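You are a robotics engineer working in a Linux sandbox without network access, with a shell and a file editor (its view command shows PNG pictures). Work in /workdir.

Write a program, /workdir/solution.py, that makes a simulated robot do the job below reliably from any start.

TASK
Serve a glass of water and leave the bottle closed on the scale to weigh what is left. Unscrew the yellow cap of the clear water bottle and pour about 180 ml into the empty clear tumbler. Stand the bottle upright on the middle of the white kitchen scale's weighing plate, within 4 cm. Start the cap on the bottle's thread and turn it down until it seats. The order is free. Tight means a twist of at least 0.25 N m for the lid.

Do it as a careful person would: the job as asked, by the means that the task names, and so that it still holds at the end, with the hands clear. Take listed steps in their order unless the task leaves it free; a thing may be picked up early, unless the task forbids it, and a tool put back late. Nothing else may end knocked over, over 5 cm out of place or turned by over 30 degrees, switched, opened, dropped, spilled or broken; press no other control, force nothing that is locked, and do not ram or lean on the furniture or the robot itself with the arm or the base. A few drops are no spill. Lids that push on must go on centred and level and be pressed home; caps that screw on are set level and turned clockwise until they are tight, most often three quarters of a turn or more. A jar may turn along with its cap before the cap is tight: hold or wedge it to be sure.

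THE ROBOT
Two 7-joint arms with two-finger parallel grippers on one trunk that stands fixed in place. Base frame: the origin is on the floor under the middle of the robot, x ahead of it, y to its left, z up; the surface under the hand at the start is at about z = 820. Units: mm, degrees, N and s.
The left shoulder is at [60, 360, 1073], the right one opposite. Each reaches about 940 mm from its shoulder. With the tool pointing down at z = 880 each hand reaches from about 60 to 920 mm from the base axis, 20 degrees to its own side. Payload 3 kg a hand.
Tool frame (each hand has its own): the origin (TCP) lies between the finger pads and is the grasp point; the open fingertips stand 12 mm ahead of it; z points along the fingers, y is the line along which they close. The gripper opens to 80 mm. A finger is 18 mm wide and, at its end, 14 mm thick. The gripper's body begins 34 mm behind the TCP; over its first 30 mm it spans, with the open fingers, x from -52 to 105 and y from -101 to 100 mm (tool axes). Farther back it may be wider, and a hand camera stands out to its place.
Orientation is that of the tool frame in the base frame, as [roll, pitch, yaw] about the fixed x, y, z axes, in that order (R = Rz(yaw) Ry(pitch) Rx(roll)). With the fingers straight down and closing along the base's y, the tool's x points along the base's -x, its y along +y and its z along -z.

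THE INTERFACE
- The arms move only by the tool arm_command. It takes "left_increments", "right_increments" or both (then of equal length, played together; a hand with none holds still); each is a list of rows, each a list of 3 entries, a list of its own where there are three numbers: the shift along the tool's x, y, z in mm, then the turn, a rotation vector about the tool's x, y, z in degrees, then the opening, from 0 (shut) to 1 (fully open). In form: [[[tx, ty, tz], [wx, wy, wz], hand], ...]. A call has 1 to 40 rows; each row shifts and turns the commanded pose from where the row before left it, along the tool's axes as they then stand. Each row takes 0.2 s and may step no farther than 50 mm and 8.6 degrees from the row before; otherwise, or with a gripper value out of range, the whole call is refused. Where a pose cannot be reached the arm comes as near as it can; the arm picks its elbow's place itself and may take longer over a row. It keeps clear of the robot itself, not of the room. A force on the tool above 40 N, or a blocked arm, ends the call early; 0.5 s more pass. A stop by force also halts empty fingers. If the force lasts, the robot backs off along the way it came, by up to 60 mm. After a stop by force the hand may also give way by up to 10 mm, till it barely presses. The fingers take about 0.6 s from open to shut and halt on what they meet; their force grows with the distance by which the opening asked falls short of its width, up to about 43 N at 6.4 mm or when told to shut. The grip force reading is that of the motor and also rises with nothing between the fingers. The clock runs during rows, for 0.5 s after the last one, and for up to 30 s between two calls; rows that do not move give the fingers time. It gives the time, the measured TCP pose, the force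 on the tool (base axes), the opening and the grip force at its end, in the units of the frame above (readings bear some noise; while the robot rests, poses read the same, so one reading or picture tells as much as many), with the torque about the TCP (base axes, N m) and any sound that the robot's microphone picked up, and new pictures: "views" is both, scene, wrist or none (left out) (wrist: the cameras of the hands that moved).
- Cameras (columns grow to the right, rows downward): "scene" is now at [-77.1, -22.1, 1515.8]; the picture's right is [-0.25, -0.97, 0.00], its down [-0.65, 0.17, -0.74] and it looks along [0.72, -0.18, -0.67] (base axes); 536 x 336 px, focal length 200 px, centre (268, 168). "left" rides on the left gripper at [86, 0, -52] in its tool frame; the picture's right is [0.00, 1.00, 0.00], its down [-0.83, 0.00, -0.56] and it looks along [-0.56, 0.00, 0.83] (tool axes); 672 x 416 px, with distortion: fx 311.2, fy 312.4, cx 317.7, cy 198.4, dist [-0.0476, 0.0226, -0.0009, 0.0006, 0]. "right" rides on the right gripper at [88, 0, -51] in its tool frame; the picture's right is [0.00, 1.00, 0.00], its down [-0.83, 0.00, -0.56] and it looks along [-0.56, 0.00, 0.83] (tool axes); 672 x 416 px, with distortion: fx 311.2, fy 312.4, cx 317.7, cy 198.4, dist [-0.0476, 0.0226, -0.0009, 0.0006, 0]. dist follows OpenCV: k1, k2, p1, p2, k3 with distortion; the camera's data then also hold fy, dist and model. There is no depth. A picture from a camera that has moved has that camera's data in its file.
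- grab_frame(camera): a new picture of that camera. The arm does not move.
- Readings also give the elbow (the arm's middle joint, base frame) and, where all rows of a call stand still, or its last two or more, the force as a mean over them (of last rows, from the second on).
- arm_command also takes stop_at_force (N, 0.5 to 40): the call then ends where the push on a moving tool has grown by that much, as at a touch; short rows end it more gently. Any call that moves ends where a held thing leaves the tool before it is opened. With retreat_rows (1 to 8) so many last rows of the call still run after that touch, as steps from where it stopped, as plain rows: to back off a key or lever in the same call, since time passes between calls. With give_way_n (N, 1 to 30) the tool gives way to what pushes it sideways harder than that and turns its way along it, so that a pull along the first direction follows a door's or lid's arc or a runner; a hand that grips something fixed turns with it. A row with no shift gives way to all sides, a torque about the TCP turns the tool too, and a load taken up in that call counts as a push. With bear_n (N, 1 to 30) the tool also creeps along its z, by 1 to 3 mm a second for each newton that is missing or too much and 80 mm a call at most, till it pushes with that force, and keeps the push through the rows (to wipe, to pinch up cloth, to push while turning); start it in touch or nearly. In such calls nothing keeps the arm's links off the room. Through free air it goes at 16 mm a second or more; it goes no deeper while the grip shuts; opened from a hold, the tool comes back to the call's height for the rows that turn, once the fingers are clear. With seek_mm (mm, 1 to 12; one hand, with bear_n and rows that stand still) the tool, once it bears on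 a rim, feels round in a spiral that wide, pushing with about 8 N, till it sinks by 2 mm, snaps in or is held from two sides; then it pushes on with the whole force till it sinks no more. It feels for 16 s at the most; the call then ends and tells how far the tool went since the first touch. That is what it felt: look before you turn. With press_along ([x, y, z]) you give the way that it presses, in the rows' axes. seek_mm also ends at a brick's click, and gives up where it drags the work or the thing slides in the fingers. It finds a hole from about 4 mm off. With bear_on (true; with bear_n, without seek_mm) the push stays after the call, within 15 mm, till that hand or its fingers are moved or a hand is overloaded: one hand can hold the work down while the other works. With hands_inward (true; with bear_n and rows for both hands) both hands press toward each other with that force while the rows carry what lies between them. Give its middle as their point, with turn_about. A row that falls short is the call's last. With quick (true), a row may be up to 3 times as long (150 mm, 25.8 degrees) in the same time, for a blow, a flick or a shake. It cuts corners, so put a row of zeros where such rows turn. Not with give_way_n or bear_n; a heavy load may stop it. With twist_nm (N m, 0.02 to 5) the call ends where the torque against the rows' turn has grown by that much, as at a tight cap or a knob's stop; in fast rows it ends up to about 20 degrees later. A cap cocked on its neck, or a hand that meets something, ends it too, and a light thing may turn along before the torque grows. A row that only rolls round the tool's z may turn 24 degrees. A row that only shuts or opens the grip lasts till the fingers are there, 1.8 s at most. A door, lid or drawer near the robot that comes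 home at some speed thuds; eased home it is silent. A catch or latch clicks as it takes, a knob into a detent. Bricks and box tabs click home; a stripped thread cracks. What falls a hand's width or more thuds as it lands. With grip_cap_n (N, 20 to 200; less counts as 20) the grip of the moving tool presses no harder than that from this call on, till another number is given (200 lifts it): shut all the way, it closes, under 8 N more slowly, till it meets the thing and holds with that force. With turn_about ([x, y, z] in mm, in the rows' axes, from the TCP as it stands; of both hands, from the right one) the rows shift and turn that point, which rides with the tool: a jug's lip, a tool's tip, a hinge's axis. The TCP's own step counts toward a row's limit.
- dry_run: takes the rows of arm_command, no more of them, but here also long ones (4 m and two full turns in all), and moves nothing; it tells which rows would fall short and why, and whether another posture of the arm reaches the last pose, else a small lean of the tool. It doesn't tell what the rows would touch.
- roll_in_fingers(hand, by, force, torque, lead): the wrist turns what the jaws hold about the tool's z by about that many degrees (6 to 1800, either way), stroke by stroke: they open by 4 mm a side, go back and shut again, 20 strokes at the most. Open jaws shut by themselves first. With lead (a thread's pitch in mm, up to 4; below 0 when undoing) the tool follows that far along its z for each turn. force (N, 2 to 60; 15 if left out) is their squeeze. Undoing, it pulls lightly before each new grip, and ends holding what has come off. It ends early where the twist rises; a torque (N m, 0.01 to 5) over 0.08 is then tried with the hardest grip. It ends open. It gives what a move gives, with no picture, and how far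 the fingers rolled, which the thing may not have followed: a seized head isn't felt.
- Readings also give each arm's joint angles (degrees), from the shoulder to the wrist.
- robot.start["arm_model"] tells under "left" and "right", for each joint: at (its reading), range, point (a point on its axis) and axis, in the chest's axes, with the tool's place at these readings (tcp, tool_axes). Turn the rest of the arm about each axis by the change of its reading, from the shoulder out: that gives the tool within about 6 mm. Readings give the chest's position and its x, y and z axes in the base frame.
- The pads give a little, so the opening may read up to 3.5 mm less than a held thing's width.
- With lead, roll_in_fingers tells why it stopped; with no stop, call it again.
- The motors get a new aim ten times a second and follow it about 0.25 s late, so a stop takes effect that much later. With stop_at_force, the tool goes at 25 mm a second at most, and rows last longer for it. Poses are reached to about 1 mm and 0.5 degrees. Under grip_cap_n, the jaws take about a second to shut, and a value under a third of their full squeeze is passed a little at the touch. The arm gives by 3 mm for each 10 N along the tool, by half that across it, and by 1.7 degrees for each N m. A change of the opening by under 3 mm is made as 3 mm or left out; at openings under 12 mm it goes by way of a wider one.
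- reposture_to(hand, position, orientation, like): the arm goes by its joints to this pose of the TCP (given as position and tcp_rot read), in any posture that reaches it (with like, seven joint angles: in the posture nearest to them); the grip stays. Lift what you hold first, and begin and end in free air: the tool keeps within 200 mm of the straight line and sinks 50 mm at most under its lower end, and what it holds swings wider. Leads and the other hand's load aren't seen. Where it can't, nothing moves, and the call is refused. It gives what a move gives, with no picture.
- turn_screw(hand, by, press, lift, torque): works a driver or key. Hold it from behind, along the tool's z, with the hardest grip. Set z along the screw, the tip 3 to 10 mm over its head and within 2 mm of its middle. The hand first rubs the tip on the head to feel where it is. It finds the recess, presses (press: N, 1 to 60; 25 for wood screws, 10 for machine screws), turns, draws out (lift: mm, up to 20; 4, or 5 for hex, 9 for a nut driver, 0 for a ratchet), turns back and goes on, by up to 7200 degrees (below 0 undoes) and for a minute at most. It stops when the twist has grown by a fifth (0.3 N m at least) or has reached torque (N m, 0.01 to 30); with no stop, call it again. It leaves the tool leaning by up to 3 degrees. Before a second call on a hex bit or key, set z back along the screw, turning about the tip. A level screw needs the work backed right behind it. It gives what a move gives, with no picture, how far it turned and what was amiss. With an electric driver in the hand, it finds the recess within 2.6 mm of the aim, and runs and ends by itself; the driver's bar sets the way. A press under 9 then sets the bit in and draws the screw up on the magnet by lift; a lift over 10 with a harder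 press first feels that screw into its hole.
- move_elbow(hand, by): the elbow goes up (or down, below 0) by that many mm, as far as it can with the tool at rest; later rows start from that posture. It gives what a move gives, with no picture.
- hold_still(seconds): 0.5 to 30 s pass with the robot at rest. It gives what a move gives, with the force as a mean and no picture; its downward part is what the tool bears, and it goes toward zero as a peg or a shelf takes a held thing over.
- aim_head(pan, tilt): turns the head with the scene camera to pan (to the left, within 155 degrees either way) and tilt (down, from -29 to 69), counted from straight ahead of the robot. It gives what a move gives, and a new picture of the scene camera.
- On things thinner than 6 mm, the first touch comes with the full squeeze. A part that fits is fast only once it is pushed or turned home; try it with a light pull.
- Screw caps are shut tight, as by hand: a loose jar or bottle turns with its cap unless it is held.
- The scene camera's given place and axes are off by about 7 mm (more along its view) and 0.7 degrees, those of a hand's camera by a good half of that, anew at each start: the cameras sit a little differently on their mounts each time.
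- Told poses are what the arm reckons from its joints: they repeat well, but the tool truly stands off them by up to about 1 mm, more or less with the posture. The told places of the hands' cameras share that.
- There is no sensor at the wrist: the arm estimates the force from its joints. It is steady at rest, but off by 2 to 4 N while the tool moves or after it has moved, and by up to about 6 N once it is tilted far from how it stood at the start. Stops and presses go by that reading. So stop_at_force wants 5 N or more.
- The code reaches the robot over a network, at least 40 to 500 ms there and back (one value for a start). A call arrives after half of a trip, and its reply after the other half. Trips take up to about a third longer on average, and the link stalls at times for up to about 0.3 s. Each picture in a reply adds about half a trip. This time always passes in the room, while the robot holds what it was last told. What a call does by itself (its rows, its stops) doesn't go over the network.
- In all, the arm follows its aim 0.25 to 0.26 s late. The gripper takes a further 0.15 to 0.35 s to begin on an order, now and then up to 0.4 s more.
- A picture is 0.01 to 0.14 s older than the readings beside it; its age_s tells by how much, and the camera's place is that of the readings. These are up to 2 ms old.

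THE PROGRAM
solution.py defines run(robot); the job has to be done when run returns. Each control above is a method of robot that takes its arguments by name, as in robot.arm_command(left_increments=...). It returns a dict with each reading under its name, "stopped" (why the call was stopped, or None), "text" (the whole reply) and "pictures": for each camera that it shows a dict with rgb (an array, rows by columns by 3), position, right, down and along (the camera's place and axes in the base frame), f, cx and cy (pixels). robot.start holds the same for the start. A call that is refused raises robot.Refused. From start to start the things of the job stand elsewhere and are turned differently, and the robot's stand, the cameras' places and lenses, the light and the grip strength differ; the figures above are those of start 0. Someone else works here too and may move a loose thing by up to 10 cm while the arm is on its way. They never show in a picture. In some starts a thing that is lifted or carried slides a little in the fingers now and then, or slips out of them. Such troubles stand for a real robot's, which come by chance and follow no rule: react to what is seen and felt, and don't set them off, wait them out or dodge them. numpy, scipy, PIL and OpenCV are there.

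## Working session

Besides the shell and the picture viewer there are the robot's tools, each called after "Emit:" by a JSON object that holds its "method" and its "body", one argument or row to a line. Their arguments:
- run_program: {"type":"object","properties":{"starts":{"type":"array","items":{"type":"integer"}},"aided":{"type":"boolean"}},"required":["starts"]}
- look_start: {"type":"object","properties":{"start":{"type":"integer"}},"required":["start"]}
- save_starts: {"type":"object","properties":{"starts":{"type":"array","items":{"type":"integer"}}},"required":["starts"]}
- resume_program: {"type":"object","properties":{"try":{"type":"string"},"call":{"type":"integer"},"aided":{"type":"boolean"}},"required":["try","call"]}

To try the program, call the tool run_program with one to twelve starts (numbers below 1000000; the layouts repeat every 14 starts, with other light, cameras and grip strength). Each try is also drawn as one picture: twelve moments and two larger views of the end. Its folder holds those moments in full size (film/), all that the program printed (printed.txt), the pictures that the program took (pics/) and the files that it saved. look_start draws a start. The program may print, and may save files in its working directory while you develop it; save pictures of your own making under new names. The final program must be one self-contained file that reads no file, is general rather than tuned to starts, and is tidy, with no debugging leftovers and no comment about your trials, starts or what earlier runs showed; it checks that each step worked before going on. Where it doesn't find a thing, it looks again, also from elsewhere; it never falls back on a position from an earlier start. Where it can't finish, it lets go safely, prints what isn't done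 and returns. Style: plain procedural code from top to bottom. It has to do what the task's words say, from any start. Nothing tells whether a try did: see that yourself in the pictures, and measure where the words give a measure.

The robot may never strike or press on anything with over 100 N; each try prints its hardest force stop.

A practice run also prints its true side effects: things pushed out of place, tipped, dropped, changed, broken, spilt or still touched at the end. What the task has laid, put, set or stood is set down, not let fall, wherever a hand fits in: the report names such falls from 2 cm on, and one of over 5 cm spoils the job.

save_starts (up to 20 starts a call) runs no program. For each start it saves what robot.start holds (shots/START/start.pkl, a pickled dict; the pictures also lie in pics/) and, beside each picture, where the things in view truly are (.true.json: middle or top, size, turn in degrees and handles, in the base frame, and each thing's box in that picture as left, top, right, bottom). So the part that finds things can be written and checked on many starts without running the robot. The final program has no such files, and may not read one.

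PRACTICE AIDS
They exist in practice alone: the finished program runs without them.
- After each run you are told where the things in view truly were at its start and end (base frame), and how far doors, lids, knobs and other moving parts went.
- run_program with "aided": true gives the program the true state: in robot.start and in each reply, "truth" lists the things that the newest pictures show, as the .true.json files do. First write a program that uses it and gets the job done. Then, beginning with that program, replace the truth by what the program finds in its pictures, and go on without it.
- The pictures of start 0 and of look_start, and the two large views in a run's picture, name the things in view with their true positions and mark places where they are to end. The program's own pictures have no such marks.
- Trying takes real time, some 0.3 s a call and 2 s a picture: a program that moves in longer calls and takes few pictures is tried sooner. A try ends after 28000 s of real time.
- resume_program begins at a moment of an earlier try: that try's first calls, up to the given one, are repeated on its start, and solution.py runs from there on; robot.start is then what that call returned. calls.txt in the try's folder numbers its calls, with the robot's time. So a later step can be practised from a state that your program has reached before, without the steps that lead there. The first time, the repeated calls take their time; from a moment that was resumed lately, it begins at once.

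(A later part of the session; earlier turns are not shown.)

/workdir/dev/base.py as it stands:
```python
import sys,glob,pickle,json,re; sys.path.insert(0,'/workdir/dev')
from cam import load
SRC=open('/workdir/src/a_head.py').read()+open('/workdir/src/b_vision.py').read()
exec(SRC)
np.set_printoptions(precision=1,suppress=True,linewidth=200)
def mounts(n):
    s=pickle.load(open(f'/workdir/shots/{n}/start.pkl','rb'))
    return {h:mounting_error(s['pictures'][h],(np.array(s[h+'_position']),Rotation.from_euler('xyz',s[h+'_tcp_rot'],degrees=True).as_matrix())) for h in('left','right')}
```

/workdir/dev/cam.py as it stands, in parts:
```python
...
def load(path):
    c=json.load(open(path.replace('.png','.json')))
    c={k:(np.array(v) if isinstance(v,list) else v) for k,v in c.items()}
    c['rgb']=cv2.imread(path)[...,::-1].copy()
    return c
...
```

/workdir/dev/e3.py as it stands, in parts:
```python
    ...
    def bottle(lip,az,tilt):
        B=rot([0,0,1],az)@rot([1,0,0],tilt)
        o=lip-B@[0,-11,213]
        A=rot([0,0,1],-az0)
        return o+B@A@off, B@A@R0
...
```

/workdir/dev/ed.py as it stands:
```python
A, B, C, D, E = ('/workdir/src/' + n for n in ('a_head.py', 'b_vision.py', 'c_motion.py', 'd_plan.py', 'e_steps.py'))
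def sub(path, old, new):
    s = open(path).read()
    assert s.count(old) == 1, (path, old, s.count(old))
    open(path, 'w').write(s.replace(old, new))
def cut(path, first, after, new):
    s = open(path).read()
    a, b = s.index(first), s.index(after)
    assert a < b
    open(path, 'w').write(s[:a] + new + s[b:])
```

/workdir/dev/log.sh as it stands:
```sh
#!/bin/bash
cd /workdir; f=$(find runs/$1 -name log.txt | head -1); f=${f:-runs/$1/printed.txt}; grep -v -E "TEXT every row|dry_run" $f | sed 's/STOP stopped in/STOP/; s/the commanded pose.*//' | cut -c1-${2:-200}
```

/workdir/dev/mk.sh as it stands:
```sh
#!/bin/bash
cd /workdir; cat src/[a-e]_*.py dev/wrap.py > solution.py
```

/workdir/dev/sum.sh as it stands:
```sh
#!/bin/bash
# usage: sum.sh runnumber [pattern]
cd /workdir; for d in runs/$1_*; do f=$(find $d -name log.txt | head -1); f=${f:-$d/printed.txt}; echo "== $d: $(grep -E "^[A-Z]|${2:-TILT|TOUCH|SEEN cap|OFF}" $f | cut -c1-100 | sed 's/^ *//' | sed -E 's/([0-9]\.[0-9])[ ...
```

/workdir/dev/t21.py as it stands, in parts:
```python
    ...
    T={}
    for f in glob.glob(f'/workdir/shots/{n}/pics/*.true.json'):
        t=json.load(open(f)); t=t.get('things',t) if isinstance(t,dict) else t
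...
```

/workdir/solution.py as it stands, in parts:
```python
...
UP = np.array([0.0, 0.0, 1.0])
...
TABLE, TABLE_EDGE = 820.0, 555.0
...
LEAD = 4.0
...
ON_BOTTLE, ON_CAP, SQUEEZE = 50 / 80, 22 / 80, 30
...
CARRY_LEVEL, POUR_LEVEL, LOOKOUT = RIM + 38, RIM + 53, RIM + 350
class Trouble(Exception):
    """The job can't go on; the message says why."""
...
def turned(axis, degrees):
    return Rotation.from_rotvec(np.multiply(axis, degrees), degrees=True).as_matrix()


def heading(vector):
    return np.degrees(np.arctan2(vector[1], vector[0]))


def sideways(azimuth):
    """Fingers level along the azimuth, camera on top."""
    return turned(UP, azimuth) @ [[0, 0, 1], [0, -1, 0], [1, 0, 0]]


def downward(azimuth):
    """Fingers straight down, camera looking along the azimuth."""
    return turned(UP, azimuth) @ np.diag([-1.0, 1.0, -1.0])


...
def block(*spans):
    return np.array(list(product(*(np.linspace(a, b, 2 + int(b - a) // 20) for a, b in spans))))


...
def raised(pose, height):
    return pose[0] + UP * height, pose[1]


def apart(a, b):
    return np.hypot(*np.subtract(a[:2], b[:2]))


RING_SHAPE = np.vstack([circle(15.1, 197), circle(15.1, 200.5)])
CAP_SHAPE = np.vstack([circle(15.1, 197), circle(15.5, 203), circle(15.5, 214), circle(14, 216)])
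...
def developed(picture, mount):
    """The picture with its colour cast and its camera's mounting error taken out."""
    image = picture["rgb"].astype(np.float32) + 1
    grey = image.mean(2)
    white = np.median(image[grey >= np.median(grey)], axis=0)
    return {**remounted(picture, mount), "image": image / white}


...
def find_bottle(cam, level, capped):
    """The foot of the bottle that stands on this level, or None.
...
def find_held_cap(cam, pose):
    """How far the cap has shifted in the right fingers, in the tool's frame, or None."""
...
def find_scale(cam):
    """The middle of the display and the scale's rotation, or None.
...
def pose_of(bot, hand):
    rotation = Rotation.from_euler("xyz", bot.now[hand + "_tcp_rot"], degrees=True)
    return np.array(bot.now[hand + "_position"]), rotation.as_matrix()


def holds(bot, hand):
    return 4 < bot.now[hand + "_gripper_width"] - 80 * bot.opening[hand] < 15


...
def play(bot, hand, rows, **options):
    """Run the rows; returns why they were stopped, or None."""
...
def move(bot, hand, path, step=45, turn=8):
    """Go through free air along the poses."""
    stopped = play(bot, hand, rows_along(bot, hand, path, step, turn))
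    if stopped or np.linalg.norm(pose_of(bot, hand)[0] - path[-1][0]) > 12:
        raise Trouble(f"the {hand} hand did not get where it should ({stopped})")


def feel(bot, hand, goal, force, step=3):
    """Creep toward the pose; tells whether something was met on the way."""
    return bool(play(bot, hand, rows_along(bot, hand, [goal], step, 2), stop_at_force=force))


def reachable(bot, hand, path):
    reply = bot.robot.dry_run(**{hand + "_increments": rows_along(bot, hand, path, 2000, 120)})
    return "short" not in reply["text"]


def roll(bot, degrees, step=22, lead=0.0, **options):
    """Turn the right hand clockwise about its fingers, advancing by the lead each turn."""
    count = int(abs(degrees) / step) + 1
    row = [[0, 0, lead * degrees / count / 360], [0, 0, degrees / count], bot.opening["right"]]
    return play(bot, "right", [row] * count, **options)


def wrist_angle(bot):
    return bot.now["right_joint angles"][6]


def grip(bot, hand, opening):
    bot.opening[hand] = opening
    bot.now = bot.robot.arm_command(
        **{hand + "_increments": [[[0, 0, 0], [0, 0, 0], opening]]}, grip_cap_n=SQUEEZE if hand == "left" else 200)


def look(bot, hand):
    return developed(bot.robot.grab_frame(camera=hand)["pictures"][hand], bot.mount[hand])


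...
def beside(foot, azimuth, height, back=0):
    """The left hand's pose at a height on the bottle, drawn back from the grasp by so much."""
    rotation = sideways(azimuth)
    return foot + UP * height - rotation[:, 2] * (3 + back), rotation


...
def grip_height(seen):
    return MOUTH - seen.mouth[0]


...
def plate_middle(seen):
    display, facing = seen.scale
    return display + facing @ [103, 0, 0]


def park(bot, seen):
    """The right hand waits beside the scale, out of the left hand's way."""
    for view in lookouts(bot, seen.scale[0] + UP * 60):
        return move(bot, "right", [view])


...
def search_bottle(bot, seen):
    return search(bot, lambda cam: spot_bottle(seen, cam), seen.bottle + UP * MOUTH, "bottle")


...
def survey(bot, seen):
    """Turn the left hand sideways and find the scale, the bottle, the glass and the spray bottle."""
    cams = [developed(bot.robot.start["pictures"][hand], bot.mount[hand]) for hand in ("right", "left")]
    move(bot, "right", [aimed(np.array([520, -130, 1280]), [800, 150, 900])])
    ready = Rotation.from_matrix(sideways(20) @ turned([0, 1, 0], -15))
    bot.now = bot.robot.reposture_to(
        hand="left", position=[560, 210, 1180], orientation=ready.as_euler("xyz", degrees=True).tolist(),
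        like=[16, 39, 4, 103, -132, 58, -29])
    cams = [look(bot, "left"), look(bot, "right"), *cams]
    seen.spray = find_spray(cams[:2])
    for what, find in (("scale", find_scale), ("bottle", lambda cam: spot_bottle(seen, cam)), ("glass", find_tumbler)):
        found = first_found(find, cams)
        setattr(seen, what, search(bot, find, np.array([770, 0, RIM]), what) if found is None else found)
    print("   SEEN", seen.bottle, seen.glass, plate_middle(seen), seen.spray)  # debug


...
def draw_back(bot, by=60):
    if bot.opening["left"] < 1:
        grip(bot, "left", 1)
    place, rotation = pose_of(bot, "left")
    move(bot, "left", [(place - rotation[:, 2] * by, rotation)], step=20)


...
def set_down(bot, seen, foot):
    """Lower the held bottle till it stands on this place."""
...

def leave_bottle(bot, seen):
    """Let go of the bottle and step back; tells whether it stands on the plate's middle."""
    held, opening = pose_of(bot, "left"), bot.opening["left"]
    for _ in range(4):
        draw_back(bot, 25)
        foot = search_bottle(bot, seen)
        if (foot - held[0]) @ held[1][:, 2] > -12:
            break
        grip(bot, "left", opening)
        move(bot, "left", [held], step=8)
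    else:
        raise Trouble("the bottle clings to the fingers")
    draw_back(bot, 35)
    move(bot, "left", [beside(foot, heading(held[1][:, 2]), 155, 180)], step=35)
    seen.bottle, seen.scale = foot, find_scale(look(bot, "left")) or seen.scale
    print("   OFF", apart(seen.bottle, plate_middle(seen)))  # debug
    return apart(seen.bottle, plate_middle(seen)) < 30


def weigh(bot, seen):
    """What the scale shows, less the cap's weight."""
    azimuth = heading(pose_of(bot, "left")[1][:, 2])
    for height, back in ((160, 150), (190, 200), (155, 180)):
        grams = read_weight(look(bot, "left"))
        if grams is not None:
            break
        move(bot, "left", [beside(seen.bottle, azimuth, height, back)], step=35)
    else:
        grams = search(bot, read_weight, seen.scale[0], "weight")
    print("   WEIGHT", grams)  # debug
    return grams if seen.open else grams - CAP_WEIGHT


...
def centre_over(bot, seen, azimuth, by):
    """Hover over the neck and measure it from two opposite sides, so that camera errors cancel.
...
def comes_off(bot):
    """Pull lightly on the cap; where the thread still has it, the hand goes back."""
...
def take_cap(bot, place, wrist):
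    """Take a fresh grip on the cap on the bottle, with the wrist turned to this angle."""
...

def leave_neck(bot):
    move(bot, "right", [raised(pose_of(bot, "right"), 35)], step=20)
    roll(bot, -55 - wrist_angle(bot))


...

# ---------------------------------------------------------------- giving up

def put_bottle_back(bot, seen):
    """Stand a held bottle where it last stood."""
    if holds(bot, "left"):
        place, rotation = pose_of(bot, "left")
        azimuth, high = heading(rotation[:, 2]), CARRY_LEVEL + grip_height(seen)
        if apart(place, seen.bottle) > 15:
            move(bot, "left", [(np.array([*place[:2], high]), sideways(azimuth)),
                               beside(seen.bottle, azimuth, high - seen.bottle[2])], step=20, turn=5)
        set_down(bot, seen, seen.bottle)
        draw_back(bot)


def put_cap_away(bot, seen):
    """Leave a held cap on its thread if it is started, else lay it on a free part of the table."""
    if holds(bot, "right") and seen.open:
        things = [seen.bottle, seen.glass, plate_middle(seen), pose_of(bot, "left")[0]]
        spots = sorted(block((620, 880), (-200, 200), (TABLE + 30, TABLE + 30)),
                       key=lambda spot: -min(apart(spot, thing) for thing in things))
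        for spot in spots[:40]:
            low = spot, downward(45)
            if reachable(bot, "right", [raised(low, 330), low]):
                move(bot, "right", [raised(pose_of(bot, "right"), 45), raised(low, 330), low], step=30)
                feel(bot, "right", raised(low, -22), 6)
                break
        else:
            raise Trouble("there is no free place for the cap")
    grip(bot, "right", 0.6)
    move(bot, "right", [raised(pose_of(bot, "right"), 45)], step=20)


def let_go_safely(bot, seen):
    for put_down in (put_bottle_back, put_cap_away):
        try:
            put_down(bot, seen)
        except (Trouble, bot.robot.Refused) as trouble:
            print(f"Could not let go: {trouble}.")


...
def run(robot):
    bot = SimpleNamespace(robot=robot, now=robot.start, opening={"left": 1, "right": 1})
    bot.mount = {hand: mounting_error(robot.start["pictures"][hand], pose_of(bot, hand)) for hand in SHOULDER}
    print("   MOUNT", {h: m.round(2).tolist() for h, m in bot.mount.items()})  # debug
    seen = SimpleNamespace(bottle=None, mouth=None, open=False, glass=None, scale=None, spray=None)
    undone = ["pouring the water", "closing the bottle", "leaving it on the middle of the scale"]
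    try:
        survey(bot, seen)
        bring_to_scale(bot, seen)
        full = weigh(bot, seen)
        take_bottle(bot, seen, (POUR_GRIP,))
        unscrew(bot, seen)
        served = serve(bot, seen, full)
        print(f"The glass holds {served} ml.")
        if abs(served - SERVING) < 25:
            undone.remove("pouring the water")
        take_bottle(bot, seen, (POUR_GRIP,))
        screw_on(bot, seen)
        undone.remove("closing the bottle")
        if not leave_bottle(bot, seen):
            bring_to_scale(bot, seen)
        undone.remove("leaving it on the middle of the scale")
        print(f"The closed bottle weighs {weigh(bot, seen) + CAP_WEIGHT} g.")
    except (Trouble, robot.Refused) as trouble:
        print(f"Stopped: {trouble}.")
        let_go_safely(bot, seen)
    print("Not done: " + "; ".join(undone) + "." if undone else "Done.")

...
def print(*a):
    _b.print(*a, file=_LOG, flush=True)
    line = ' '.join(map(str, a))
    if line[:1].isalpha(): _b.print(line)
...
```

```bash
cd /workdir; cat runs/021_start104/printed.txt | head -12;  dev/log.sh 017_start104 170 | grep -A40 "TOUCH 2.99" | grep -v "^ *1[34][0-9] arm L" | head -24
```

```text
REL start yaw -122.2 Mz R 0.07 L -0.28 lid-bottle 56.0 bottle -116.0 104.0 
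REL back yaw -117.7 Mz R -0.41 L 0.09 lid-bottle 59.0 bottle -115.0 103.0 
REL back yaw -112.7 Mz R -0.23 L -0.01 lid-bottle 64.0 bottle -115.0 103.0 
REL back yaw -107.5 Mz R -0.22 L -0.16 lid-bottle 70.0 bottle -116.0 103.0 
REL back yaw -102.1 Mz R -0.08 L -0.26 lid-bottle 76.0 bottle -116.0 104.0 
REL back yaw -97.0 Mz R -0.05 L -0.28 lid-bottle 81.0 bottle -116.0 103.0 
REL back yaw -92.4 Mz R -0.08 L -0.3 lid-bottle 85.0 bottle -116.0 104.0 
REL back yaw -87.0 Mz R 0.0 L -0.31 lid-bottle 91.0 bottle -116.0 104.0 
REL back yaw -82.2 Mz R -0.03 L -0.36 lid-bottle 96.0 bottle -116.0 104.0 
REL on yaw -86.1 Mz R 0.06 L -0.37 lid-bottle 92.0 bottle -116.0 103.0 
REL on yaw -90.1 Mz R 0.04 L -0.43 lid-bottle 88.0 bottle -116.0 104.0 
REL on yaw -94.0 Mz R -0.01 L -0.41 lid-bottle 84.0 bottle -116.0 103.0 
   TOUCH 2.993856893958082
126 arm R 1  t195.8 w737 p[751.5 -174.8 1060.3] e[179.9 0.2 28.2] F[-1.8 -0.9 4.5] M[-0.33 0.06 0.13] g[59.1 30.4] q7 -185.2
      TRUE lid [752.0, -174.0, 1051.0] -152.0 0
127 arm R 22 {'twist_nm': 0.5 'turn_about': [0.593526800914173 -0.0 5.206143106041869]} t201.1 w751 p[752.2 -175.0 1058.4] e[-179.8 0.3 -142.1] F[-1.2 -2.3 3.3] M[-0.31 0
      TRUE lid [752.0, -175.0, 1049.0] 38.0 0
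128 arm R 5 {'stop_at_force': 8} t202.9 w754 p[752.2 -174.4 1061.1] e[-179.7 0.3 -141.9] F[-1.0 -2.1 -1.1] M[-0.23 0.05 0.05] g[59.1 30.4] q7 -22.1
      STOP row 5 (right hand): the force on the tool changed by as much as was asked; 
      TRUE water bottle [752.0, -175.0, 947.0] -114.0 0
      TRUE lid [752.0, -174.0, 1052.0] 38.0 0
129 arm R 1  t204.0 w757 p[752.4 -174.6 1059.8] e[-179.8 0.3 -142.0] F[-1.4 -1.7 2.8] M[-0.2 0.11 0.05] g[59.1 30.4] q7 -22.2
      TRUE water bottle [752.0, -175.0, 946.0] -114.0 0
      TRUE lid [752.0, -174.0, 1050.0] 38.0 0
130 arm R 1 {'grip_cap_n': 200} t205.9 w760 p[752.5 -174.6 1059.0] e[179.8 0.0 -142.0] F[-1.7 -0.2 1.6] M[-0.03 -0.04 0.04] g[59.1 48.2] q7 -22.3
      TRUE water bottle [753.0, -175.0, 947.0] -115.0 2
      TRUE lid [757.0, -177.0, 1052.0] 37.0 2
131 arm R 1  t207.1 w762 p[752.2 -173.7 1053.0] e[179.8 -0.1 -141.9] F[-1.1 0.2 1.2] M[-0.05 -0.03 0.16] g[59.1 48.2] q7 -22.2
132 arm R 6  t209.1 w765 p[751.8 -173.9 1052.5] e[179.9 -0.3 -24.1] F[-1.4 0.8 0.9] M[-0.19 -0.14 -0.12] g[59.1 48.2] q7 -134.6
133 arm R 1 {'grip_cap_n': 200} t210.6 w768 p[751.8 -174.1 1053.2] e[179.9 -0.3 -24.6] F[-1.2 -0.2 1.2] M[-0.18 -0.1 -0.15] g[59.1 30.7] q7 -134.2
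      TRUE lid [757.0, -176.0, 1051.0] 37.0 2
134 arm R 38 {'twist_nm': 0.5} t217.8 w785 p[752.4 -173.8 1052.4] e[-180.0 -0.2 -111.1] F[-1.1 0.9 1.4] M[-0.11 -0.14 -0.07] g[59.1 30.7] q7 -51.4
      STOP row 23 (right hand): the torque grew by the amount asked; 
      TRUE water bottle [751.0, -176.0, 947.0] -115.0 1
      TRUE lid [750.0, -179.0, 1051.0] -49.0 1
135 arm R 14 {'twist_nm': 0.45} t221.4 w793 p[752.8 -174.2 1052.3] e[-179.9 -0.3 -122.2] F[-0.6 -0.4 0.8] M[-0.09 0.02 0.07] g[59.1 30.7] q7 -40.8
```

```bash
cd /workdir/dev; python3 - <<'EOF'
from ed import *
cut(E, "def leave_bottle(bot, seen):", "def weigh(bot, seen):", '''def leave_bottle(bot, seen):
    """Let go of the bottle and step back; tells whether it stands on the plate's middle."""
    held, opening = pose_of(bot, "left"), bot.opening["left"]
    for _ in range(4):
        draw_back(bot, 25)
        seen.bottle = search_bottle(bot, seen)
        if (seen.bottle - held[0]) @ held[1][:, 2] > -14:
            break
        move(bot, "left", [held], step=8)
        grip(bot, "left", opening)
    else:
        raise Trouble("the bottle clings to the fingers")
    draw_back(bot, 35)
    move(bot, "left", [beside(seen.bottle, heading(held[1][:, 2]), 155, 180)], step=35)
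    seen.bottle, seen.scale = search_bottle(bot, seen), find_scale(look(bot, "left")) or seen.scale
    print("   OFF", apart(seen.bottle, plate_middle(seen)))  # debug
    return apart(seen.bottle, plate_middle(seen)) < 30


''')
cut(E, "def leave_neck(bot):", "# ---------------------------------------------------------------- giving up", '''def spot_cap(bot):
    place = find_held_cap(look(bot, "right"), pose_of(bot, "right"))
    print("   SEEN cap", place)  # debug
    if place is None or not holds(bot, "right"):
        raise Trouble("the cap is not in the fingers")
    return place


def leave_neck(bot):
    move(bot, "right", [raised(pose_of(bot, "right"), 35)], step=20)
    roll(bot, -55 - wrist_angle(bot))


def unscrew(bot, seen):
    """Turn the cap off the held bottle and keep it in the right hand."""
    seat = centre_over(bot, seen, 85, 180)
    move(bot, "right", [raised(seat, 20)])
    for stroke in range(4):
        take_cap(bot, seat[0] + UP * stroke * LEAD * 300 / 360, 105)
        roll(bot, -30, step=5, lead=LEAD)
        roll(bot, -270, step=12, lead=LEAD)
        if comes_off(bot):
            seen.open = True
            move(bot, "right", [raised(pose_of(bot, "right"), 15)])
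            seen.cap = spot_cap(bot)
            leave_neck(bot)
            return park(bot, seen)
    raise Trouble("the cap does not come off")


def start_cap(bot, seen):
    """Set the cap on the held bottle's neck and catch the thread.

    Returns the place of its seat, and how far it has shifted in the fingers since it came off.
    """
    for _ in range(5):
        place, rotation = centre_over(bot, seen, 28, -180)
        shift = spot_cap(bot) - [seen.cap[0], 0, 0]
        seat = place - rotation @ shift, rotation
        move(bot, "right", [raised(seat, 17)])
        feel(bot, "right", raised(seat, -3), 6, step=2)
        print("   TOUCH", pose_of(bot, "right")[0][2] - seat[0][2])  # debug
        if pose_of(bot, "right")[0][2] > seat[0][2] + 7:
            play(bot, "right", [[[0, 0, 0], [0, 0, 0], ON_CAP]] * 5, bear_n=8, seek_mm=4)
            print("   TOUCH seek", pose_of(bot, "right")[0][2] - seat[0][2])  # debug
        else:
            play(bot, "right", [[[0, 0, 0.5], [0, 0, 0], ON_CAP]])
        if pose_of(bot, "right")[0][2] < seat[0][2] + 8:
            wrist = wrist_angle(bot)
            if roll(bot, 170, step=8, lead=LEAD, twist_nm=0.5, turn_about=shift.tolist()):
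                roll(bot, wrist - 10 - wrist_angle(bot), step=8, lead=LEAD, turn_about=shift.tolist())
            if not comes_off(bot):
                seen.open = False
                return place, shift
        leave_neck(bot)
    raise Trouble("the cap does not start on the thread")


def screw_on(bot, seen):
    """Start the cap and turn it down till it resists the twist twice running."""
    place, shift = start_cap(bot, seen)
    for _ in range(4):
        if (roll(bot, 102 - wrist_angle(bot), step=4, lead=LEAD / 2, twist_nm=0.45, turn_about=shift.tolist())
                and roll(bot, 14, step=1.5, twist_nm=0.42, turn_about=shift.tolist())):
            grip(bot, "right", 0.6)
            leave_neck(bot)
            return park(bot, seen)
        take_cap(bot, place + UP, -45)
        shift = np.zeros(3)
    raise Trouble("the cap does not get tight")


''')
cut(E, "def put_bottle_back(bot, seen):", "def let_go_safely(bot, seen):", '''def put_bottle_back(bot, seen):
    """Stand a held bottle where it last stood, and take the left hand away."""
    place, rotation = pose_of(bot, "left")
    if holds(bot, "left"):
        azimuth, high = heading(rotation[:, 2]), CARRY_LEVEL + grip_height(seen)
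        if apart(place, seen.bottle) > 15:
            move(bot, "left", [(np.array([*place[:2], high]), sideways(azimuth)),
                               beside(seen.bottle, azimuth, high - seen.bottle[2])], step=20, turn=5)
        set_down(bot, seen, seen.bottle)
    draw_back(bot)
    place, rotation = pose_of(bot, "left")
    move(bot, "left", [(np.array([*place[:2], READY[0][2]]), rotation), READY])


def put_cap_away(bot, seen):
    """Lay a loose cap that the right hand holds on a free part of the table."""
    if holds(bot, "right") and seen.open:
        things = [seen.bottle, seen.glass, plate_middle(seen)]
        spots = sorted(block((600, 800), (-100, 180), (TABLE + 16, TABLE + 16)),
                       key=lambda spot: -min(apart(spot, thing) for thing in things))
        paths = ([raised(low, 290), raised(low, 20), low] for spot in spots[:40] for low in [(spot, downward(45))])
        path = next((path for path in paths if reachable(bot, "right", path)), None)
        if path is None:
            raise Trouble("there is no free place for the cap")
        move(bot, "right", path, step=20)
        grip(bot, "right", 0.6)
        move(bot, "right", path[:1], step=30)


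def free_right_hand(bot, seen):
    """Take the right hand up from the neck; it keeps the cap only if that is loose."""
    if not (holds(bot, "right") and seen.open):
        grip(bot, "right", 0.6)
    move(bot, "right", [raised(pose_of(bot, "right"), 45)], step=20)


''')
sub(E, "for put_down in (put_bottle_back, put_cap_away):\n        try:\n            put_down(bot, seen)", "for step in (free_right_hand, put_bottle_back, put_cap_away):\n        try:\n            step(bot, seen)")
sub(E, '''    ready = Rotation.from_matrix(sideways(20) @ turned([0, 1, 0], -15))
    bot.now = bot.robot.reposture_to(
        hand="left", position=[560, 210, 1180], orientation=ready.as_euler("xyz", degrees=True).tolist(),
        like=[16, 39, 4, 103, -132, 58, -29])
''', '''    bot.now = bot.robot.reposture_to(
        hand="left", position=READY[0].tolist(), like=READY_JOINTS,
        orientation=Rotation.from_matrix(READY[1]).as_euler("xyz", degrees=True).tolist())
''')
sub(A, '''RING_SHAPE = ''', '''READY = np.array([560.0, 210.0, 1180.0]), sideways(20) @ turned([0, 1, 0], -15)
READY_JOINTS = [16, 39, 4, 103, -132, 58, -29]

RING_SHAPE = ''')
sub(E, "mouth=None, open=False,", "mouth=None, cap=None, open=False,")
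s = open(E).read()
a, b, c = s.index("def put_bottle_back("), s.index("def free_right_hand("), s.index("def let_go_safely(")
open(E, 'w').write(s[:a] + s[b:c] + s[a:b] + s[c:])
EOF
cat > t34.py <<'EOF'
from data import *
bad=0
for n in list(range(40))+list(range(100,113)):
    mt=mounts(n)
    for h in('left','right'):
        f=f'/workdir/shots/{n}/pics/000_{h}.png'
        cam=developed(load(f),mt[h]); t=json.load(open(f.replace('.png','.true.json')))
        t=t.get('things',t) if isinstance(t,dict) else t
        lid=[o for o in t if o['name']=='lid']
        g=find_bottle(cam,TABLE,True)
        if g is not None and (not lid or apart(g,lid[0]['centre'])>12): print(n,h,g,lid and lid[0]['centre'])
        elif g is None and lid: bad+=1
print('miss',bad)
EOF
python3 t34.py; cd ..; dev/mk.sh; python3 -c "
import ast;ast.parse(open('solution.py').read())"
```

```text
miss 21
```

Emit:
{"method": "run_program", "body": {
  "starts": [113,114,115,116,117,118,119,120,121,122,123,124],
  "aided": true
}}

```text
start 113: the program ran to its end; ended at 212 s after 143 calls; force stops 0; side effects: none; picture: runs/022_start113/film.png
truly, at the start (base frame, mm): water bottle middle [821.0, 265.0, 926.0], turned -37.0 degrees; tumbler middle [885.0, 2.0, 866.0], turned -163.0 degrees; kitchen scale pan top [747.0, -230.0, 838.0], turned -90.0 degrees; lid middle [821.0, 265.0, 1030.0], turned -37.0 degrees; spray bottle trigger middle [867.0, 421.0, 1045.0], turned to -0.0 degrees (shut 0.0, open 20.0); sponge middle [679.0, 270.0, 836.0]; kitchen scale tare button middle [643.0, -285.0, 839.0], slid to -0.0 (shut 0.0, open 2.0); spray bottle middle [849.0, 390.0, 955.0], turned -120.0 degrees; kitchen scale middle [729.0, -230.0, 829.0], turned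 -90.0 degrees
truly, at the end (base frame, mm): water bottle middle [747.0, -227.0, 944.0], turned -89.0 degrees; tumbler middle [885.0, 2.0, 866.0], turned -163.0 degrees; kitchen scale pan top [747.0, -230.0, 838.0], turned -90.0 degrees; lid middle [747.0, -227.0, 1048.0], turned -52.0 degrees; kitchen scale tare button middle [643.0, -285.0, 839.0], slid to -0.0 (shut 0.0, open 2.0); kitchen scale middle [729.0, -230.0, 829.0], turned -90.0 degrees; top chest drawer middle [718.0, 50.0, 696.0], slid to 0.0 (shut 0.0, open 343.0)
truly, parts that move: spray bottle trigger turns from 0 (shut) to 20 (open) degrees: -0 at the start, -0 to -0 on the way, -0 at the end; kitchen scale tare button slides from 0 (shut) to 2 (open) mm: -0 at the start, -0 to -0 on the way, -0 at the end; top chest drawer slides from 0 (shut) to 343 (open) mm: 0 at the start, 0 to 0 on the way, 0 at the end; second chest drawer slides from 0 (shut) to 343 (open) mm: 0 at the start, 0 to 0 on the way, 0 at the end
The glass holds 171 ml.
The closed bottle weighs 256 g.
Done.

start 114: the program ran to its end; ended at 204 s after 159 calls; force stops 0; side effects: none; picture: runs/022_start114/film.png
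truly, at the start (base frame, mm): water bottle middle [756.0, 176.0, 926.0], turned 115.0 degrees; tumbler middle [798.0, 52.0, 866.0], turned 144.0 degrees; kitchen scale pan top [747.0, -180.0, 838.0], turned -90.0 degrees; lid middle [756.0, 176.0, 1030.0], turned 115.0 degrees; spray bottle trigger middle [867.0, 472.0, 1045.0], turned to -0.0 degrees (shut 0.0, open 20.0); sponge middle [679.0, 320.0, 836.0]; spray bottle middle [849.0, 440.0, 955.0], turned -120.0 degrees
truly, at the end (base frame, mm): water bottle middle [756.0, -188.0, 944.0], turned 93.0 degrees; tumbler middle [798.0, 52.0, 866.0], turned 144.0 degrees; kitchen scale pan top [747.0, -180.0, 838.0], turned -90.0 degrees; kitchen scale tare button middle [643.0, -235.0, 839.0], slid to -0.0 (shut 0.0, open 2.0); lid middle [756.0, -188.0, 1048.0], turned 140.0 degrees; kitchen scale middle [729.0, -180.0, 829.0], turned -90.0 degrees; top chest drawer middle [718.0, 100.0, 696.0], slid to 0.0 (shut 0.0, open 343.0)
truly, parts that move: spray bottle trigger turns from 0 (shut) to 20 (open) degrees: -0 at the start, -0 to -0 on the way, -0 at the end; kitchen scale tare button slides from 0 (shut) to 2 (open) mm: -0 at the start, -0 to -0 on the way, -0 at the end; top chest drawer slides from 0 (shut) to 343 (open) mm: 0 at the start, 0 to 0 on the way, 0 at the end; second chest drawer slides from 0 (shut) to 343 (open) mm: 0 at the start, 0 to 0 on the way, 0 at the end
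The bottle slipped out of the fingers; looking for it.
The glass holds 174 ml.
The closed bottle weighs 253 g.
Done.

start 115: the program ran to its end; ended at 186 s after 141 calls; force stops 0; side effects: none; picture: runs/022_start115/film.png
truly, at the start (base frame, mm): water bottle middle [749.0, 194.0, 926.0], turned 120.0 degrees; tumbler middle [804.0, -12.0, 866.0], turned -111.0 degrees; kitchen scale pan top [747.0, -180.0, 838.0], turned -90.0 degrees; lid middle [749.0, 194.0, 1030.0], turned 120.0 degrees; sponge middle [679.0, 320.0, 836.0]; spray bottle trigger middle [868.0, 471.0, 1045.0], turned to -0.0 degrees (shut 0.0, open 20.0); kitchen scale tare button middle [643.0, -235.0, 839.0], slid to -0.0 (shut 0.0, open 2.0); spray bottle middle [849.0, 440.0, 955.0], turned -120.0 degrees
truly, at the end (base frame, mm): water bottle middle [748.0, -178.0, 944.0], turned 93.0 degrees; tumbler middle [804.0, -12.0, 866.0], turned -111.0 degrees; kitchen scale pan top [747.0, -180.0, 838.0], turned -90.0 degrees; lid middle [748.0, -178.0, 1048.0], turned 124.0 degrees; kitchen scale tare button middle [643.0, -235.0, 839.0], slid to -0.0 (shut 0.0, open 2.0); kitchen scale middle [729.0, -180.0, 829.0], turned -90.0 degrees; top chest drawer middle [718.0, 100.0, 696.0], slid to 0.0 (shut 0.0, open 343.0)
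truly, parts that move: spray bottle trigger turns from 0 (shut) to 20 (open) degrees: -0 at the start, -0 to -0 on the way, -0 at the end; kitchen scale tare button slides from 0 (shut) to 2 (open) mm: -0 at the start, -0 to -0 on the way, -0 at the end; top chest drawer slides from 0 (shut) to 343 (open) mm: 0 at the start, 0 to 0 on the way, 0 at the end; second chest drawer slides from 0 (shut) to 343 (open) mm: 0 at the start, 0 to 0 on the way, 0 at the end
The glass holds 172 ml.
The closed bottle weighs 255 g.
Done.

start 116: the program ran to its end; ended at 205 s after 138 calls; force stops 0; side effects: none; picture: runs/022_start116/film.png
truly, at the start (base frame, mm): water bottle middle [716.0, 173.0, 926.0], turned -29.0 degrees; tumbler middle [735.0, 40.0, 866.0], turned -167.0 degrees; kitchen scale pan top [747.0, -180.0, 838.0], turned -90.0 degrees; lid middle [716.0, 173.0, 1030.0], turned -29.0 degrees; kitchen scale tare button middle [643.0, -235.0, 839.0], slid to -0.0 (shut 0.0, open 2.0); kitchen scale middle [729.0, -180.0, 829.0], turned -90.0 degrees; sponge middle [679.0, 320.0, 836.0]
truly, at the end (base frame, mm): water bottle middle [755.0, -176.0, 944.0], turned -47.0 degrees; tumbler middle [735.0, 40.0, 866.0], turned -167.0 degrees; kitchen scale pan top [747.0, -180.0, 838.0], turned -90.0 degrees; lid middle [755.0, -176.0, 1048.0], turned -17.0 degrees; kitchen scale tare button middle [643.0, -235.0, 839.0], slid to -0.0 (shut 0.0, open 2.0); kitchen scale middle [729.0, -180.0, 829.0], turned -90.0 degrees; top chest drawer middle [718.0, 100.0, 696.0], slid to 0.0 (shut 0.0, open 343.0)
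truly, parts that move: kitchen scale tare button slides from 0 (shut) to 2 (open) mm: -0 at the start, -0 to -0 on the way, -0 at the end; spray bottle trigger turns from 0 (shut) to 20 (open) degrees: -0 at the start, -0 to -0 on the way, -0 at the end; top chest drawer slides from 0 (shut) to 343 (open) mm: 0 at the start, 0 to 0 on the way, 0 at the end; second chest drawer slides from 0 (shut) to 343 (open) mm: 0 at the start, 0 to 0 on the way, 0 at the end
The glass holds 175 ml.
The closed bottle weighs 252 g.
Done.

start 117: the program ran to its end; ended at 275 s after 192 calls; force stops 0; side effects: none; picture: runs/022_start117/film.png
truly, at the start (base frame, mm): water bottle middle [706.0, 152.0, 926.0], turned 69.0 degrees; tumbler middle [837.0, 129.0, 866.0], turned -110.0 degrees; kitchen scale pan top [747.0, -130.0, 838.0], turned -90.0 degrees; lid middle [706.0, 152.0, 1030.0], turned 69.0 degrees; sponge middle [679.0, 370.0, 836.0]; spray bottle middle [849.0, 490.0, 955.0], turned -120.0 degrees; kitchen scale tare button middle [643.0, -185.0, 839.0], slid to -0.0 (shut 0.0, open 2.0); kitchen scale middle [729.0, -130.0, 829.0], turned -90.0 degrees
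truly, at the end (base frame, mm): water bottle middle [755.0, -129.0, 944.0], turned 49.0 degrees; tumbler middle [837.0, 129.0, 866.0], turned -110.0 degrees; kitchen scale pan top [747.0, -130.0, 838.0], turned -90.0 degrees; kitchen scale tare button middle [643.0, -185.0, 839.0], slid to -0.0 (shut 0.0, open 2.0); lid middle [755.0, -129.0, 1048.0], turned 84.0 degrees; kitchen scale middle [729.0, -130.0, 829.0], turned -90.0 degrees; top chest drawer middle [718.0, 150.0, 696.0], slid to 0.0 (shut 0.0, open 343.0)
truly, parts that move: kitchen scale tare button slides from 0 (shut) to 2 (open) mm: -0 at the start, -0 to -0 on the way, -0 at the end; top chest drawer slides from 0 (shut) to 343 (open) mm: 0 at the start, 0 to 0 on the way, 0 at the end; spray bottle trigger turns from 0 (shut) to 20 (open) degrees: -0 at the start, -0 to -0 on the way, -0 at the end; second chest drawer slides from 0 (shut) to 343 (open) mm: 0 at the start, 0 to 0 on the way, 0 at the end
The glass holds 195 ml.
The closed bottle weighs 232 g.
Done.

start 118: the program ran to its end; ended at 232 s after 198 calls; force stops 0; side effects: none; picture: runs/022_start118/film.png
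truly, at the start (base frame, mm): water bottle middle [654.0, 185.0, 926.0], turned -79.0 degrees; tumbler middle [786.0, 119.0, 866.0], turned 108.0 degrees; kitchen scale pan top [747.0, -180.0, 838.0], turned -90.0 degrees; lid middle [654.0, 185.0, 1030.0], turned -79.0 degrees; kitchen scale tare button middle [643.0, -235.0, 839.0], slid to -0.0 (shut 0.0, open 2.0); kitchen scale middle [729.0, -180.0, 829.0], turned -90.0 degrees; spray bottle trigger middle [868.0, 471.0, 1045.0], turned to -0.0 degrees (shut 0.0, open 20.0)
truly, at the end (base frame, mm): water bottle middle [749.0, -178.0, 944.0], turned -103.0 degrees; tumbler middle [786.0, 119.0, 866.0], turned 108.0 degrees; kitchen scale pan top [747.0, -180.0, 838.0], turned -90.0 degrees; lid middle [749.0, -178.0, 1048.0], turned -70.0 degrees; kitchen scale tare button middle [643.0, -235.0, 839.0], slid to -0.0 (shut 0.0, open 2.0); kitchen scale middle [729.0, -180.0, 829.0], turned -90.0 degrees; top chest drawer middle [718.0, 100.0, 696.0], slid to 0.0 (shut 0.0, open 343.0)
truly, parts that move: kitchen scale tare button slides from 0 (shut) to 2 (open) mm: -0 at the start, -0 to -0 on the way, -0 at the end; spray bottle trigger turns from 0 (shut) to 20 (open) degrees: -0 at the start, -0 to -0 on the way, -0 at the end; top chest drawer slides from 0 (shut) to 343 (open) mm: 0 at the start, 0 to 0 on the way, 0 at the end; second chest drawer slides from 0 (shut) to 343 (open) mm: 0 at the start, 0 to 0 on the way, 0 at the end
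The glass holds 194 ml.
The closed bottle weighs 233 g.
Done.

start 119: the program ran to its end; ended at 200 s after 149 calls; force stops 0; side effects: none; picture: runs/022_start119/film.png
truly, at the start (base frame, mm): water bottle middle [808.0, 229.0, 926.0], turned -37.0 degrees; tumbler middle [942.0, 31.0, 866.0], turned -143.0 degrees; kitchen scale pan top [747.0, -180.0, 838.0], turned -90.0 degrees; lid middle [808.0, 229.0, 1030.0], turned -37.0 degrees; kitchen scale tare button middle [643.0, -235.0, 839.0], slid to -0.0 (shut 0.0, open 2.0); spray bottle trigger middle [868.0, 471.0, 1045.0], turned to -0.0 degrees (shut 0.0, open 20.0); kitchen scale middle [729.0, -180.0, 829.0], turned -90.0 degrees; sponge middle [679.0, 320.0, 836.0]; spray bottle middle [849.0, 440.0, 955.0], turned -120.0 degrees
truly, at the end (base frame, mm): water bottle middle [749.0, -179.0, 944.0], turned -68.0 degrees; tumbler middle [942.0, 31.0, 866.0], turned -143.0 degrees; kitchen scale pan top [747.0, -180.0, 838.0], turned -90.0 degrees; lid middle [749.0, -179.0, 1048.0], turned -30.0 degrees; kitchen scale tare button middle [643.0, -235.0, 839.0], slid to -0.0 (shut 0.0, open 2.0); kitchen scale middle [729.0, -180.0, 829.0], turned -90.0 degrees; top chest drawer middle [718.0, 100.0, 696.0], slid to 0.0 (shut 0.0, open 343.0)
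truly, parts that move: kitchen scale tare button slides from 0 (shut) to 2 (open) mm: -0 at the start, -0 to -0 on the way, -0 at the end; spray bottle trigger turns from 0 (shut) to 20 (open) degrees: -0 at the start, -0 to -0 on the way, -0 at the end; top chest drawer slides from 0 (shut) to 343 (open) mm: 0 at the start, 0 to 0 on the way, 0 at the end; second chest drawer slides from 0 (shut) to 343 (open) mm: 0 at the start, 0 to 0 on the way, 0 at the end
The glass holds 170 ml.
The closed bottle weighs 257 g.
Done.

start 120: the program ran to its end; ended at 227 s after 137 calls; force stops 0; side effects: none; picture: runs/022_start120/film.png
truly, at the start (base frame, mm): water bottle middle [789.0, 122.0, 926.0], turned 20.0 degrees; tumbler middle [648.0, -13.0, 866.0], turned -97.0 degrees; kitchen scale pan top [747.0, -180.0, 838.0], turned -90.0 degrees; kitchen scale tare button middle [643.0, -235.0, 839.0], slid to -0.0 (shut 0.0, open 2.0); lid middle [789.0, 122.0, 1030.0], turned 20.0 degrees; kitchen scale middle [729.0, -180.0, 829.0], turned -90.0 degrees; sponge middle [679.0, 320.0, 836.0]
truly, at the end (base frame, mm): water bottle middle [749.0, -186.0, 944.0], turned -11.0 degrees; tumbler middle [648.0, -13.0, 866.0], turned -97.0 degrees; kitchen scale pan top [747.0, -180.0, 838.0], turned -90.0 degrees; kitchen scale tare button middle [643.0, -235.0, 839.0], slid to -0.0 (shut 0.0, open 2.0); lid middle [749.0, -186.0, 1048.0], turned 48.0 degrees; kitchen scale middle [729.0, -180.0, 829.0], turned -90.0 degrees; top chest drawer middle [718.0, 100.0, 696.0], slid to 0.0 (shut 0.0, open 343.0)
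truly, parts that move: kitchen scale tare button slides from 0 (shut) to 2 (open) mm: -0 at the start, -0 to -0 on the way, -0 at the end; spray bottle trigger turns from 0 (shut) to 20 (open) degrees: -0 at the start, -0 to -0 on the way, -0 at the end; top chest drawer slides from 0 (shut) to 343 (open) mm: 0 at the start, 0 to 0 on the way, 0 at the end; second chest drawer slides from 0 (shut) to 343 (open) mm: 0 at the start, 0 to 0 on the way, 0 at the end
The glass holds 180 ml.
The closed bottle weighs 247 g.
Done.

start 121: the program ran to its end; ended at 204 s after 138 calls; force stops 0; side effects: none; picture: runs/022_start121/film.png
truly, at the start (base frame, mm): water bottle middle [826.0, 205.0, 926.0], turned -38.0 degrees; tumbler middle [781.0, 84.0, 866.0], turned 174.0 degrees; kitchen scale pan top [747.0, -180.0, 838.0], turned -90.0 degrees; kitchen scale tare button middle [643.0, -235.0, 839.0], slid to -0.0 (shut 0.0, open 2.0); lid middle [826.0, 205.0, 1030.0], turned -38.0 degrees; kitchen scale middle [729.0, -180.0, 829.0], turned -90.0 degrees; spray bottle trigger middle [868.0, 471.0, 1045.0], turned to -0.0 degrees (shut 0.0, open 20.0)
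truly, at the end (base frame, mm): water bottle middle [752.0, -177.0, 944.0], turned -57.0 degrees; tumbler middle [781.0, 84.0, 866.0], turned 174.0 degrees; kitchen scale pan top [747.0, -180.0, 838.0], turned -90.0 degrees; lid middle [752.0, -177.0, 1048.0], turned -36.0 degrees; kitchen scale tare button middle [643.0, -235.0, 839.0], slid to -0.0 (shut 0.0, open 2.0); kitchen scale middle [729.0, -180.0, 829.0], turned -90.0 degrees; top chest drawer middle [718.0, 100.0, 696.0], slid to 0.0 (shut 0.0, open 343.0)
truly, parts that move: kitchen scale tare button slides from 0 (shut) to 2 (open) mm: -0 at the start, -0 to -0 on the way, -0 at the end; spray bottle trigger turns from 0 (shut) to 20 (open) degrees: -0 at the start, -0 to -0 on the way, -0 at the end; top chest drawer slides from 0 (shut) to 343 (open) mm: 0 at the start, 0 to 0 on the way, 0 at the end; second chest drawer slides from 0 (shut) to 343 (open) mm: 0 at the start, 0 to 0 on the way, 0 at the end
The glass holds 177 ml.
The closed bottle weighs 250 g.
Done.

start 122: the program ran to its end; ended at 180 s after 141 calls; force stops 0; side effects: none; picture: runs/022_start122/film.png
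truly, at the start (base frame, mm): water bottle middle [761.0, 98.0, 926.0], turned -132.0 degrees; tumbler middle [826.0, -34.0, 866.0], turned -178.0 degrees; kitchen scale pan top [747.0, -180.0, 838.0], turned -90.0 degrees; lid middle [761.0, 98.0, 1030.0], turned -132.0 degrees; kitchen scale tare button middle [643.0, -235.0, 839.0], slid to -0.0 (shut 0.0, open 2.0); sponge middle [679.0, 320.0, 836.0]; spray bottle middle [849.0, 440.0, 955.0], turned -120.0 degrees; kitchen scale middle [729.0, -180.0, 829.0], turned -90.0 degrees
truly, at the end (base frame, mm): water bottle middle [749.0, -180.0, 944.0], turned -147.0 degrees; tumbler middle [826.0, -34.0, 866.0], turned -178.0 degrees; kitchen scale pan top [747.0, -180.0, 838.0], turned -90.0 degrees; lid middle [749.0, -180.0, 1048.0], turned -111.0 degrees; kitchen scale tare button middle [643.0, -235.0, 839.0], slid to -0.0 (shut 0.0, open 2.0); kitchen scale middle [729.0, -180.0, 829.0], turned -90.0 degrees; top chest drawer middle [718.0, 100.0, 696.0], slid to 0.0 (shut 0.0, open 343.0)
truly, parts that move: kitchen scale tare button slides from 0 (shut) to 2 (open) mm: -0 at the start, -0 to -0 on the way, -0 at the end; spray bottle trigger turns from 0 (shut) to 20 (open) degrees: -0 at the start, -0 to -0 on the way, -0 at the end; top chest drawer slides from 0 (shut) to 343 (open) mm: 0 at the start, 0 to 0 on the way, 0 at the end; second chest drawer slides from 0 (shut) to 343 (open) mm: 0 at the start, 0 to 0 on the way, 0 at the end
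The glass holds 174 ml.
The closed bottle weighs 253 g.
Done.

start 123: the program ran to its end; ended at 184 s after 141 calls; force stops 0; side effects: none; picture: runs/022_start123/film.png
truly, at the start (base frame, mm): water bottle middle [678.0, 178.0, 926.0], turned 90.0 degrees; tumbler middle [865.0, 21.0, 866.0], turned -113.0 degrees; kitchen scale pan top [747.0, -130.0, 838.0], turned -90.0 degrees; lid middle [678.0, 178.0, 1030.0], turned 90.0 degrees; kitchen scale tare button middle [643.0, -185.0, 839.0], slid to -0.0 (shut 0.0, open 2.0); spray bottle trigger middle [867.0, 522.0, 1045.0], turned to -0.0 degrees (shut 0.0, open 20.0); sponge middle [679.0, 370.0, 836.0]; kitchen scale middle [729.0, -130.0, 829.0], turned -90.0 degrees; spray bottle middle [849.0, 490.0, 955.0], turned -120.0 degrees
truly, at the end (base frame, mm): water bottle middle [750.0, -133.0, 944.0], turned 65.0 degrees; tumbler middle [865.0, 21.0, 866.0], turned -113.0 degrees; kitchen scale pan top [747.0, -130.0, 838.0], turned -90.0 degrees; kitchen scale tare button middle [643.0, -185.0, 839.0], slid to -0.0 (shut 0.0, open 2.0); lid middle [750.0, -133.0, 1048.0], turned 96.0 degrees; kitchen scale middle [729.0, -130.0, 829.0], turned -90.0 degrees; top chest drawer middle [718.0, 150.0, 696.0], slid to 0.0 (shut 0.0, open 343.0)
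truly, parts that move: kitchen scale tare button slides from 0 (shut) to 2 (open) mm: -0 at the start, -0 to -0 on the way, -0 at the end; spray bottle trigger turns from 0 (shut) to 20 (open) degrees: -0 at the start, -0 to -0 on the way, -0 at the end; top chest drawer slides from 0 (shut) to 343 (open) mm: 0 at the start, 0 to 0 on the way, 0 at the end; second chest drawer slides from 0 (shut) to 343 (open) mm: 0 at the start, 0 to 0 on the way, 0 at the end
The glass holds 179 ml.
The closed bottle weighs 248 g.
Done.

start 124: the program ran to its end; ended at 168 s after 135 calls; force stops 0; side effects: none; picture: runs/022_start124/film.png
truly, at the start (base frame, mm): water bottle middle [767.0, 211.0, 926.0], turned 175.0 degrees; tumbler middle [607.0, 199.0, 866.0], turned 29.0 degrees; kitchen scale pan top [747.0, -180.0, 838.0], turned -90.0 degrees; lid middle [767.0, 211.0, 1030.0], turned 175.0 degrees; sponge middle [679.0, 320.0, 836.0]; kitchen scale tare button middle [643.0, -235.0, 839.0], slid to -0.0 (shut 0.0, open 2.0); spray bottle trigger middle [868.0, 471.0, 1045.0], turned to -0.0 degrees (shut 0.0, open 20.0); kitchen scale middle [729.0, -180.0, 829.0], turned -90.0 degrees; spray bottle middle [849.0, 440.0, 955.0], turned -120.0 degrees
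truly, at the end (base frame, mm): water bottle middle [752.0, -178.0, 944.0], turned 152.0 degrees; tumbler middle [607.0, 199.0, 866.0], turned 29.0 degrees; kitchen scale pan top [747.0, -180.0, 838.0], turned -90.0 degrees; lid middle [752.0, -178.0, 1048.0], turned -179.0 degrees; kitchen scale tare button middle [643.0, -235.0, 839.0], slid to -0.0 (shut 0.0, open 2.0); kitchen scale middle [729.0, -180.0, 829.0], turned -90.0 degrees; top chest drawer middle [718.0, 100.0, 696.0], slid to 0.0 (shut 0.0, open 343.0)
truly, parts that move: kitchen scale tare button slides from 0 (shut) to 2 (open) mm: -0 at the start, -0 to -0 on the way, -0 at the end; spray bottle trigger turns from 0 (shut) to 20 (open) degrees: -0 at the start, -0 to -0 on the way, -0 at the end; top chest drawer slides from 0 (shut) to 343 (open) mm: 0 at the start, 0 to 0 on the way, 0 at the end
The glass holds 174 ml.
The closed bottle weighs 253 g.
Done.
```

```bash
cd /workdir; dev/sum.sh 022
```

```text
== runs/022_start113: OFF 10.6;SEEN cap [-0.5 0. -3. ];TILT 87.3 asked 87.4;OFF 4.0;The glass holds 171 ml.;SEEN cap [-0.8 -0. -1.5];TOUCH 5.1;OFF 2.1;The closed bottle weighs 256 g.;Done.;
== runs/022_start114: OFF 11.2;SEEN cap [-2.3 -0. -2.2];The bottle slipped out of the fingers; looking for it.;TILT 87.5 asked 87.4;OFF 16.6;The glass holds 174 ml.;SEEN cap [-1.9 0. -1.6];TOUCH 4.3;OFF 19.7;The closed bottle weighs 253 g.;Done.;
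== runs/022_start115: OFF 8.1;SEEN cap [-2.6 0. -1.6];TILT 87.3 asked 87.4;OFF 4.8;The glass holds 172 ml.;SEEN cap [-1.8 0. -1.2];TOUCH 12.6;TOUCH seek 5.9;OFF 5.2;The closed bottle weighs 255 g.;Done.;
== runs/022_start116: OFF 9.1;SEEN cap [-3. -0. -3.];TILT 87.4 asked 87.4;OFF 7.3;The glass holds 175 ml.;SEEN cap [-2.1 -0. -2.4];TOUCH 12.2;TOUCH seek 5.6;OFF 12.5;The closed bottle weighs 252 g.;Done.;
== runs/022_start117: OFF 10.3;SEEN cap [-2.1 -0. -2.4];TILT 87.1 asked 87.4;OFF 7.9;TILT 88.1 asked 88.2;OFF 7.7;The glass holds 195 ml.;SEEN cap [-1.8 -0. -2.5];TOUCH 11.3;TOUCH seek 5.3;OFF 11.9;The closed bottle weighs 232 g.;Done.;
== runs/022_start118: OFF 1.6;SEEN cap [-2.3 -0. -1.2];TILT 87.0 asked 87.4;OFF 1.9;TILT 88.2 asked 88.3;OFF 1.4;The glass holds 194 ml.;SEEN cap [-2.4 -0. -0.8];TOUCH 4.4;OFF 3.5;The closed bottle weighs 233 g.;Done.;
== runs/022_start119: OFF 5.0;SEEN cap [-1.9 -0. -2.2];TILT 87.3 asked 87.4;OFF 3.3;The glass holds 170 ml.;SEEN cap [-1.7 -0. -1. ];TOUCH 4.3;OFF 3.6;The closed bottle weighs 257 g.;Done.;
== runs/022_start120: OFF 14.8;SEEN cap [ 0.2 0. -0.8];TILT 87.6 asked 87.4;OFF 1.0;The glass holds 180 ml.;SEEN cap [1. 0. 4.2];TOUCH 11.3;TOUCH seek 5.0;OFF 4.7;The closed bottle weighs 247 g.;Done.;
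== runs/022_start121: OFF 8.6;SEEN cap [-2.8 -0. -0.8];TILT 87.5 asked 87.4;OFF 8.0;The glass holds 177 ml.;SEEN cap [-2.9 -0. -0.5];TOUCH 10.0;TOUCH seek 4.1;OFF 9.5;The closed bottle weighs 250 g.;Done.;
== runs/022_start122: OFF 4.8;SEEN cap [-2.5 0. -2.6];TILT 87.6 asked 87.4;OFF 2.1;The glass holds 174 ml.;SEEN cap [-2.3 0. -1.9];TOUCH 4.6;OFF 3.9;The closed bottle weighs 253 g.;Done.;
== runs/022_start123: OFF 8.9;SEEN cap [-3. 0. -2.5];TILT 87.7 asked 87.4;OFF 6.5;The glass holds 179 ml.;SEEN cap [-3.1 0. -2.7];TOUCH 5.1;OFF 6.7;The closed bottle weighs 248 g.;Done.;
== runs/022_start124: OFF 6.4;SEEN cap [-2.8 -0. -1.5];TILT 87.6 asked 87.4;OFF 8.4;The glass holds 174 ml.;SEEN cap [-2.5 0. -1.1];TOUCH 4.1;OFF 6.7;The closed bottle weighs 253 g.;Done.;
```

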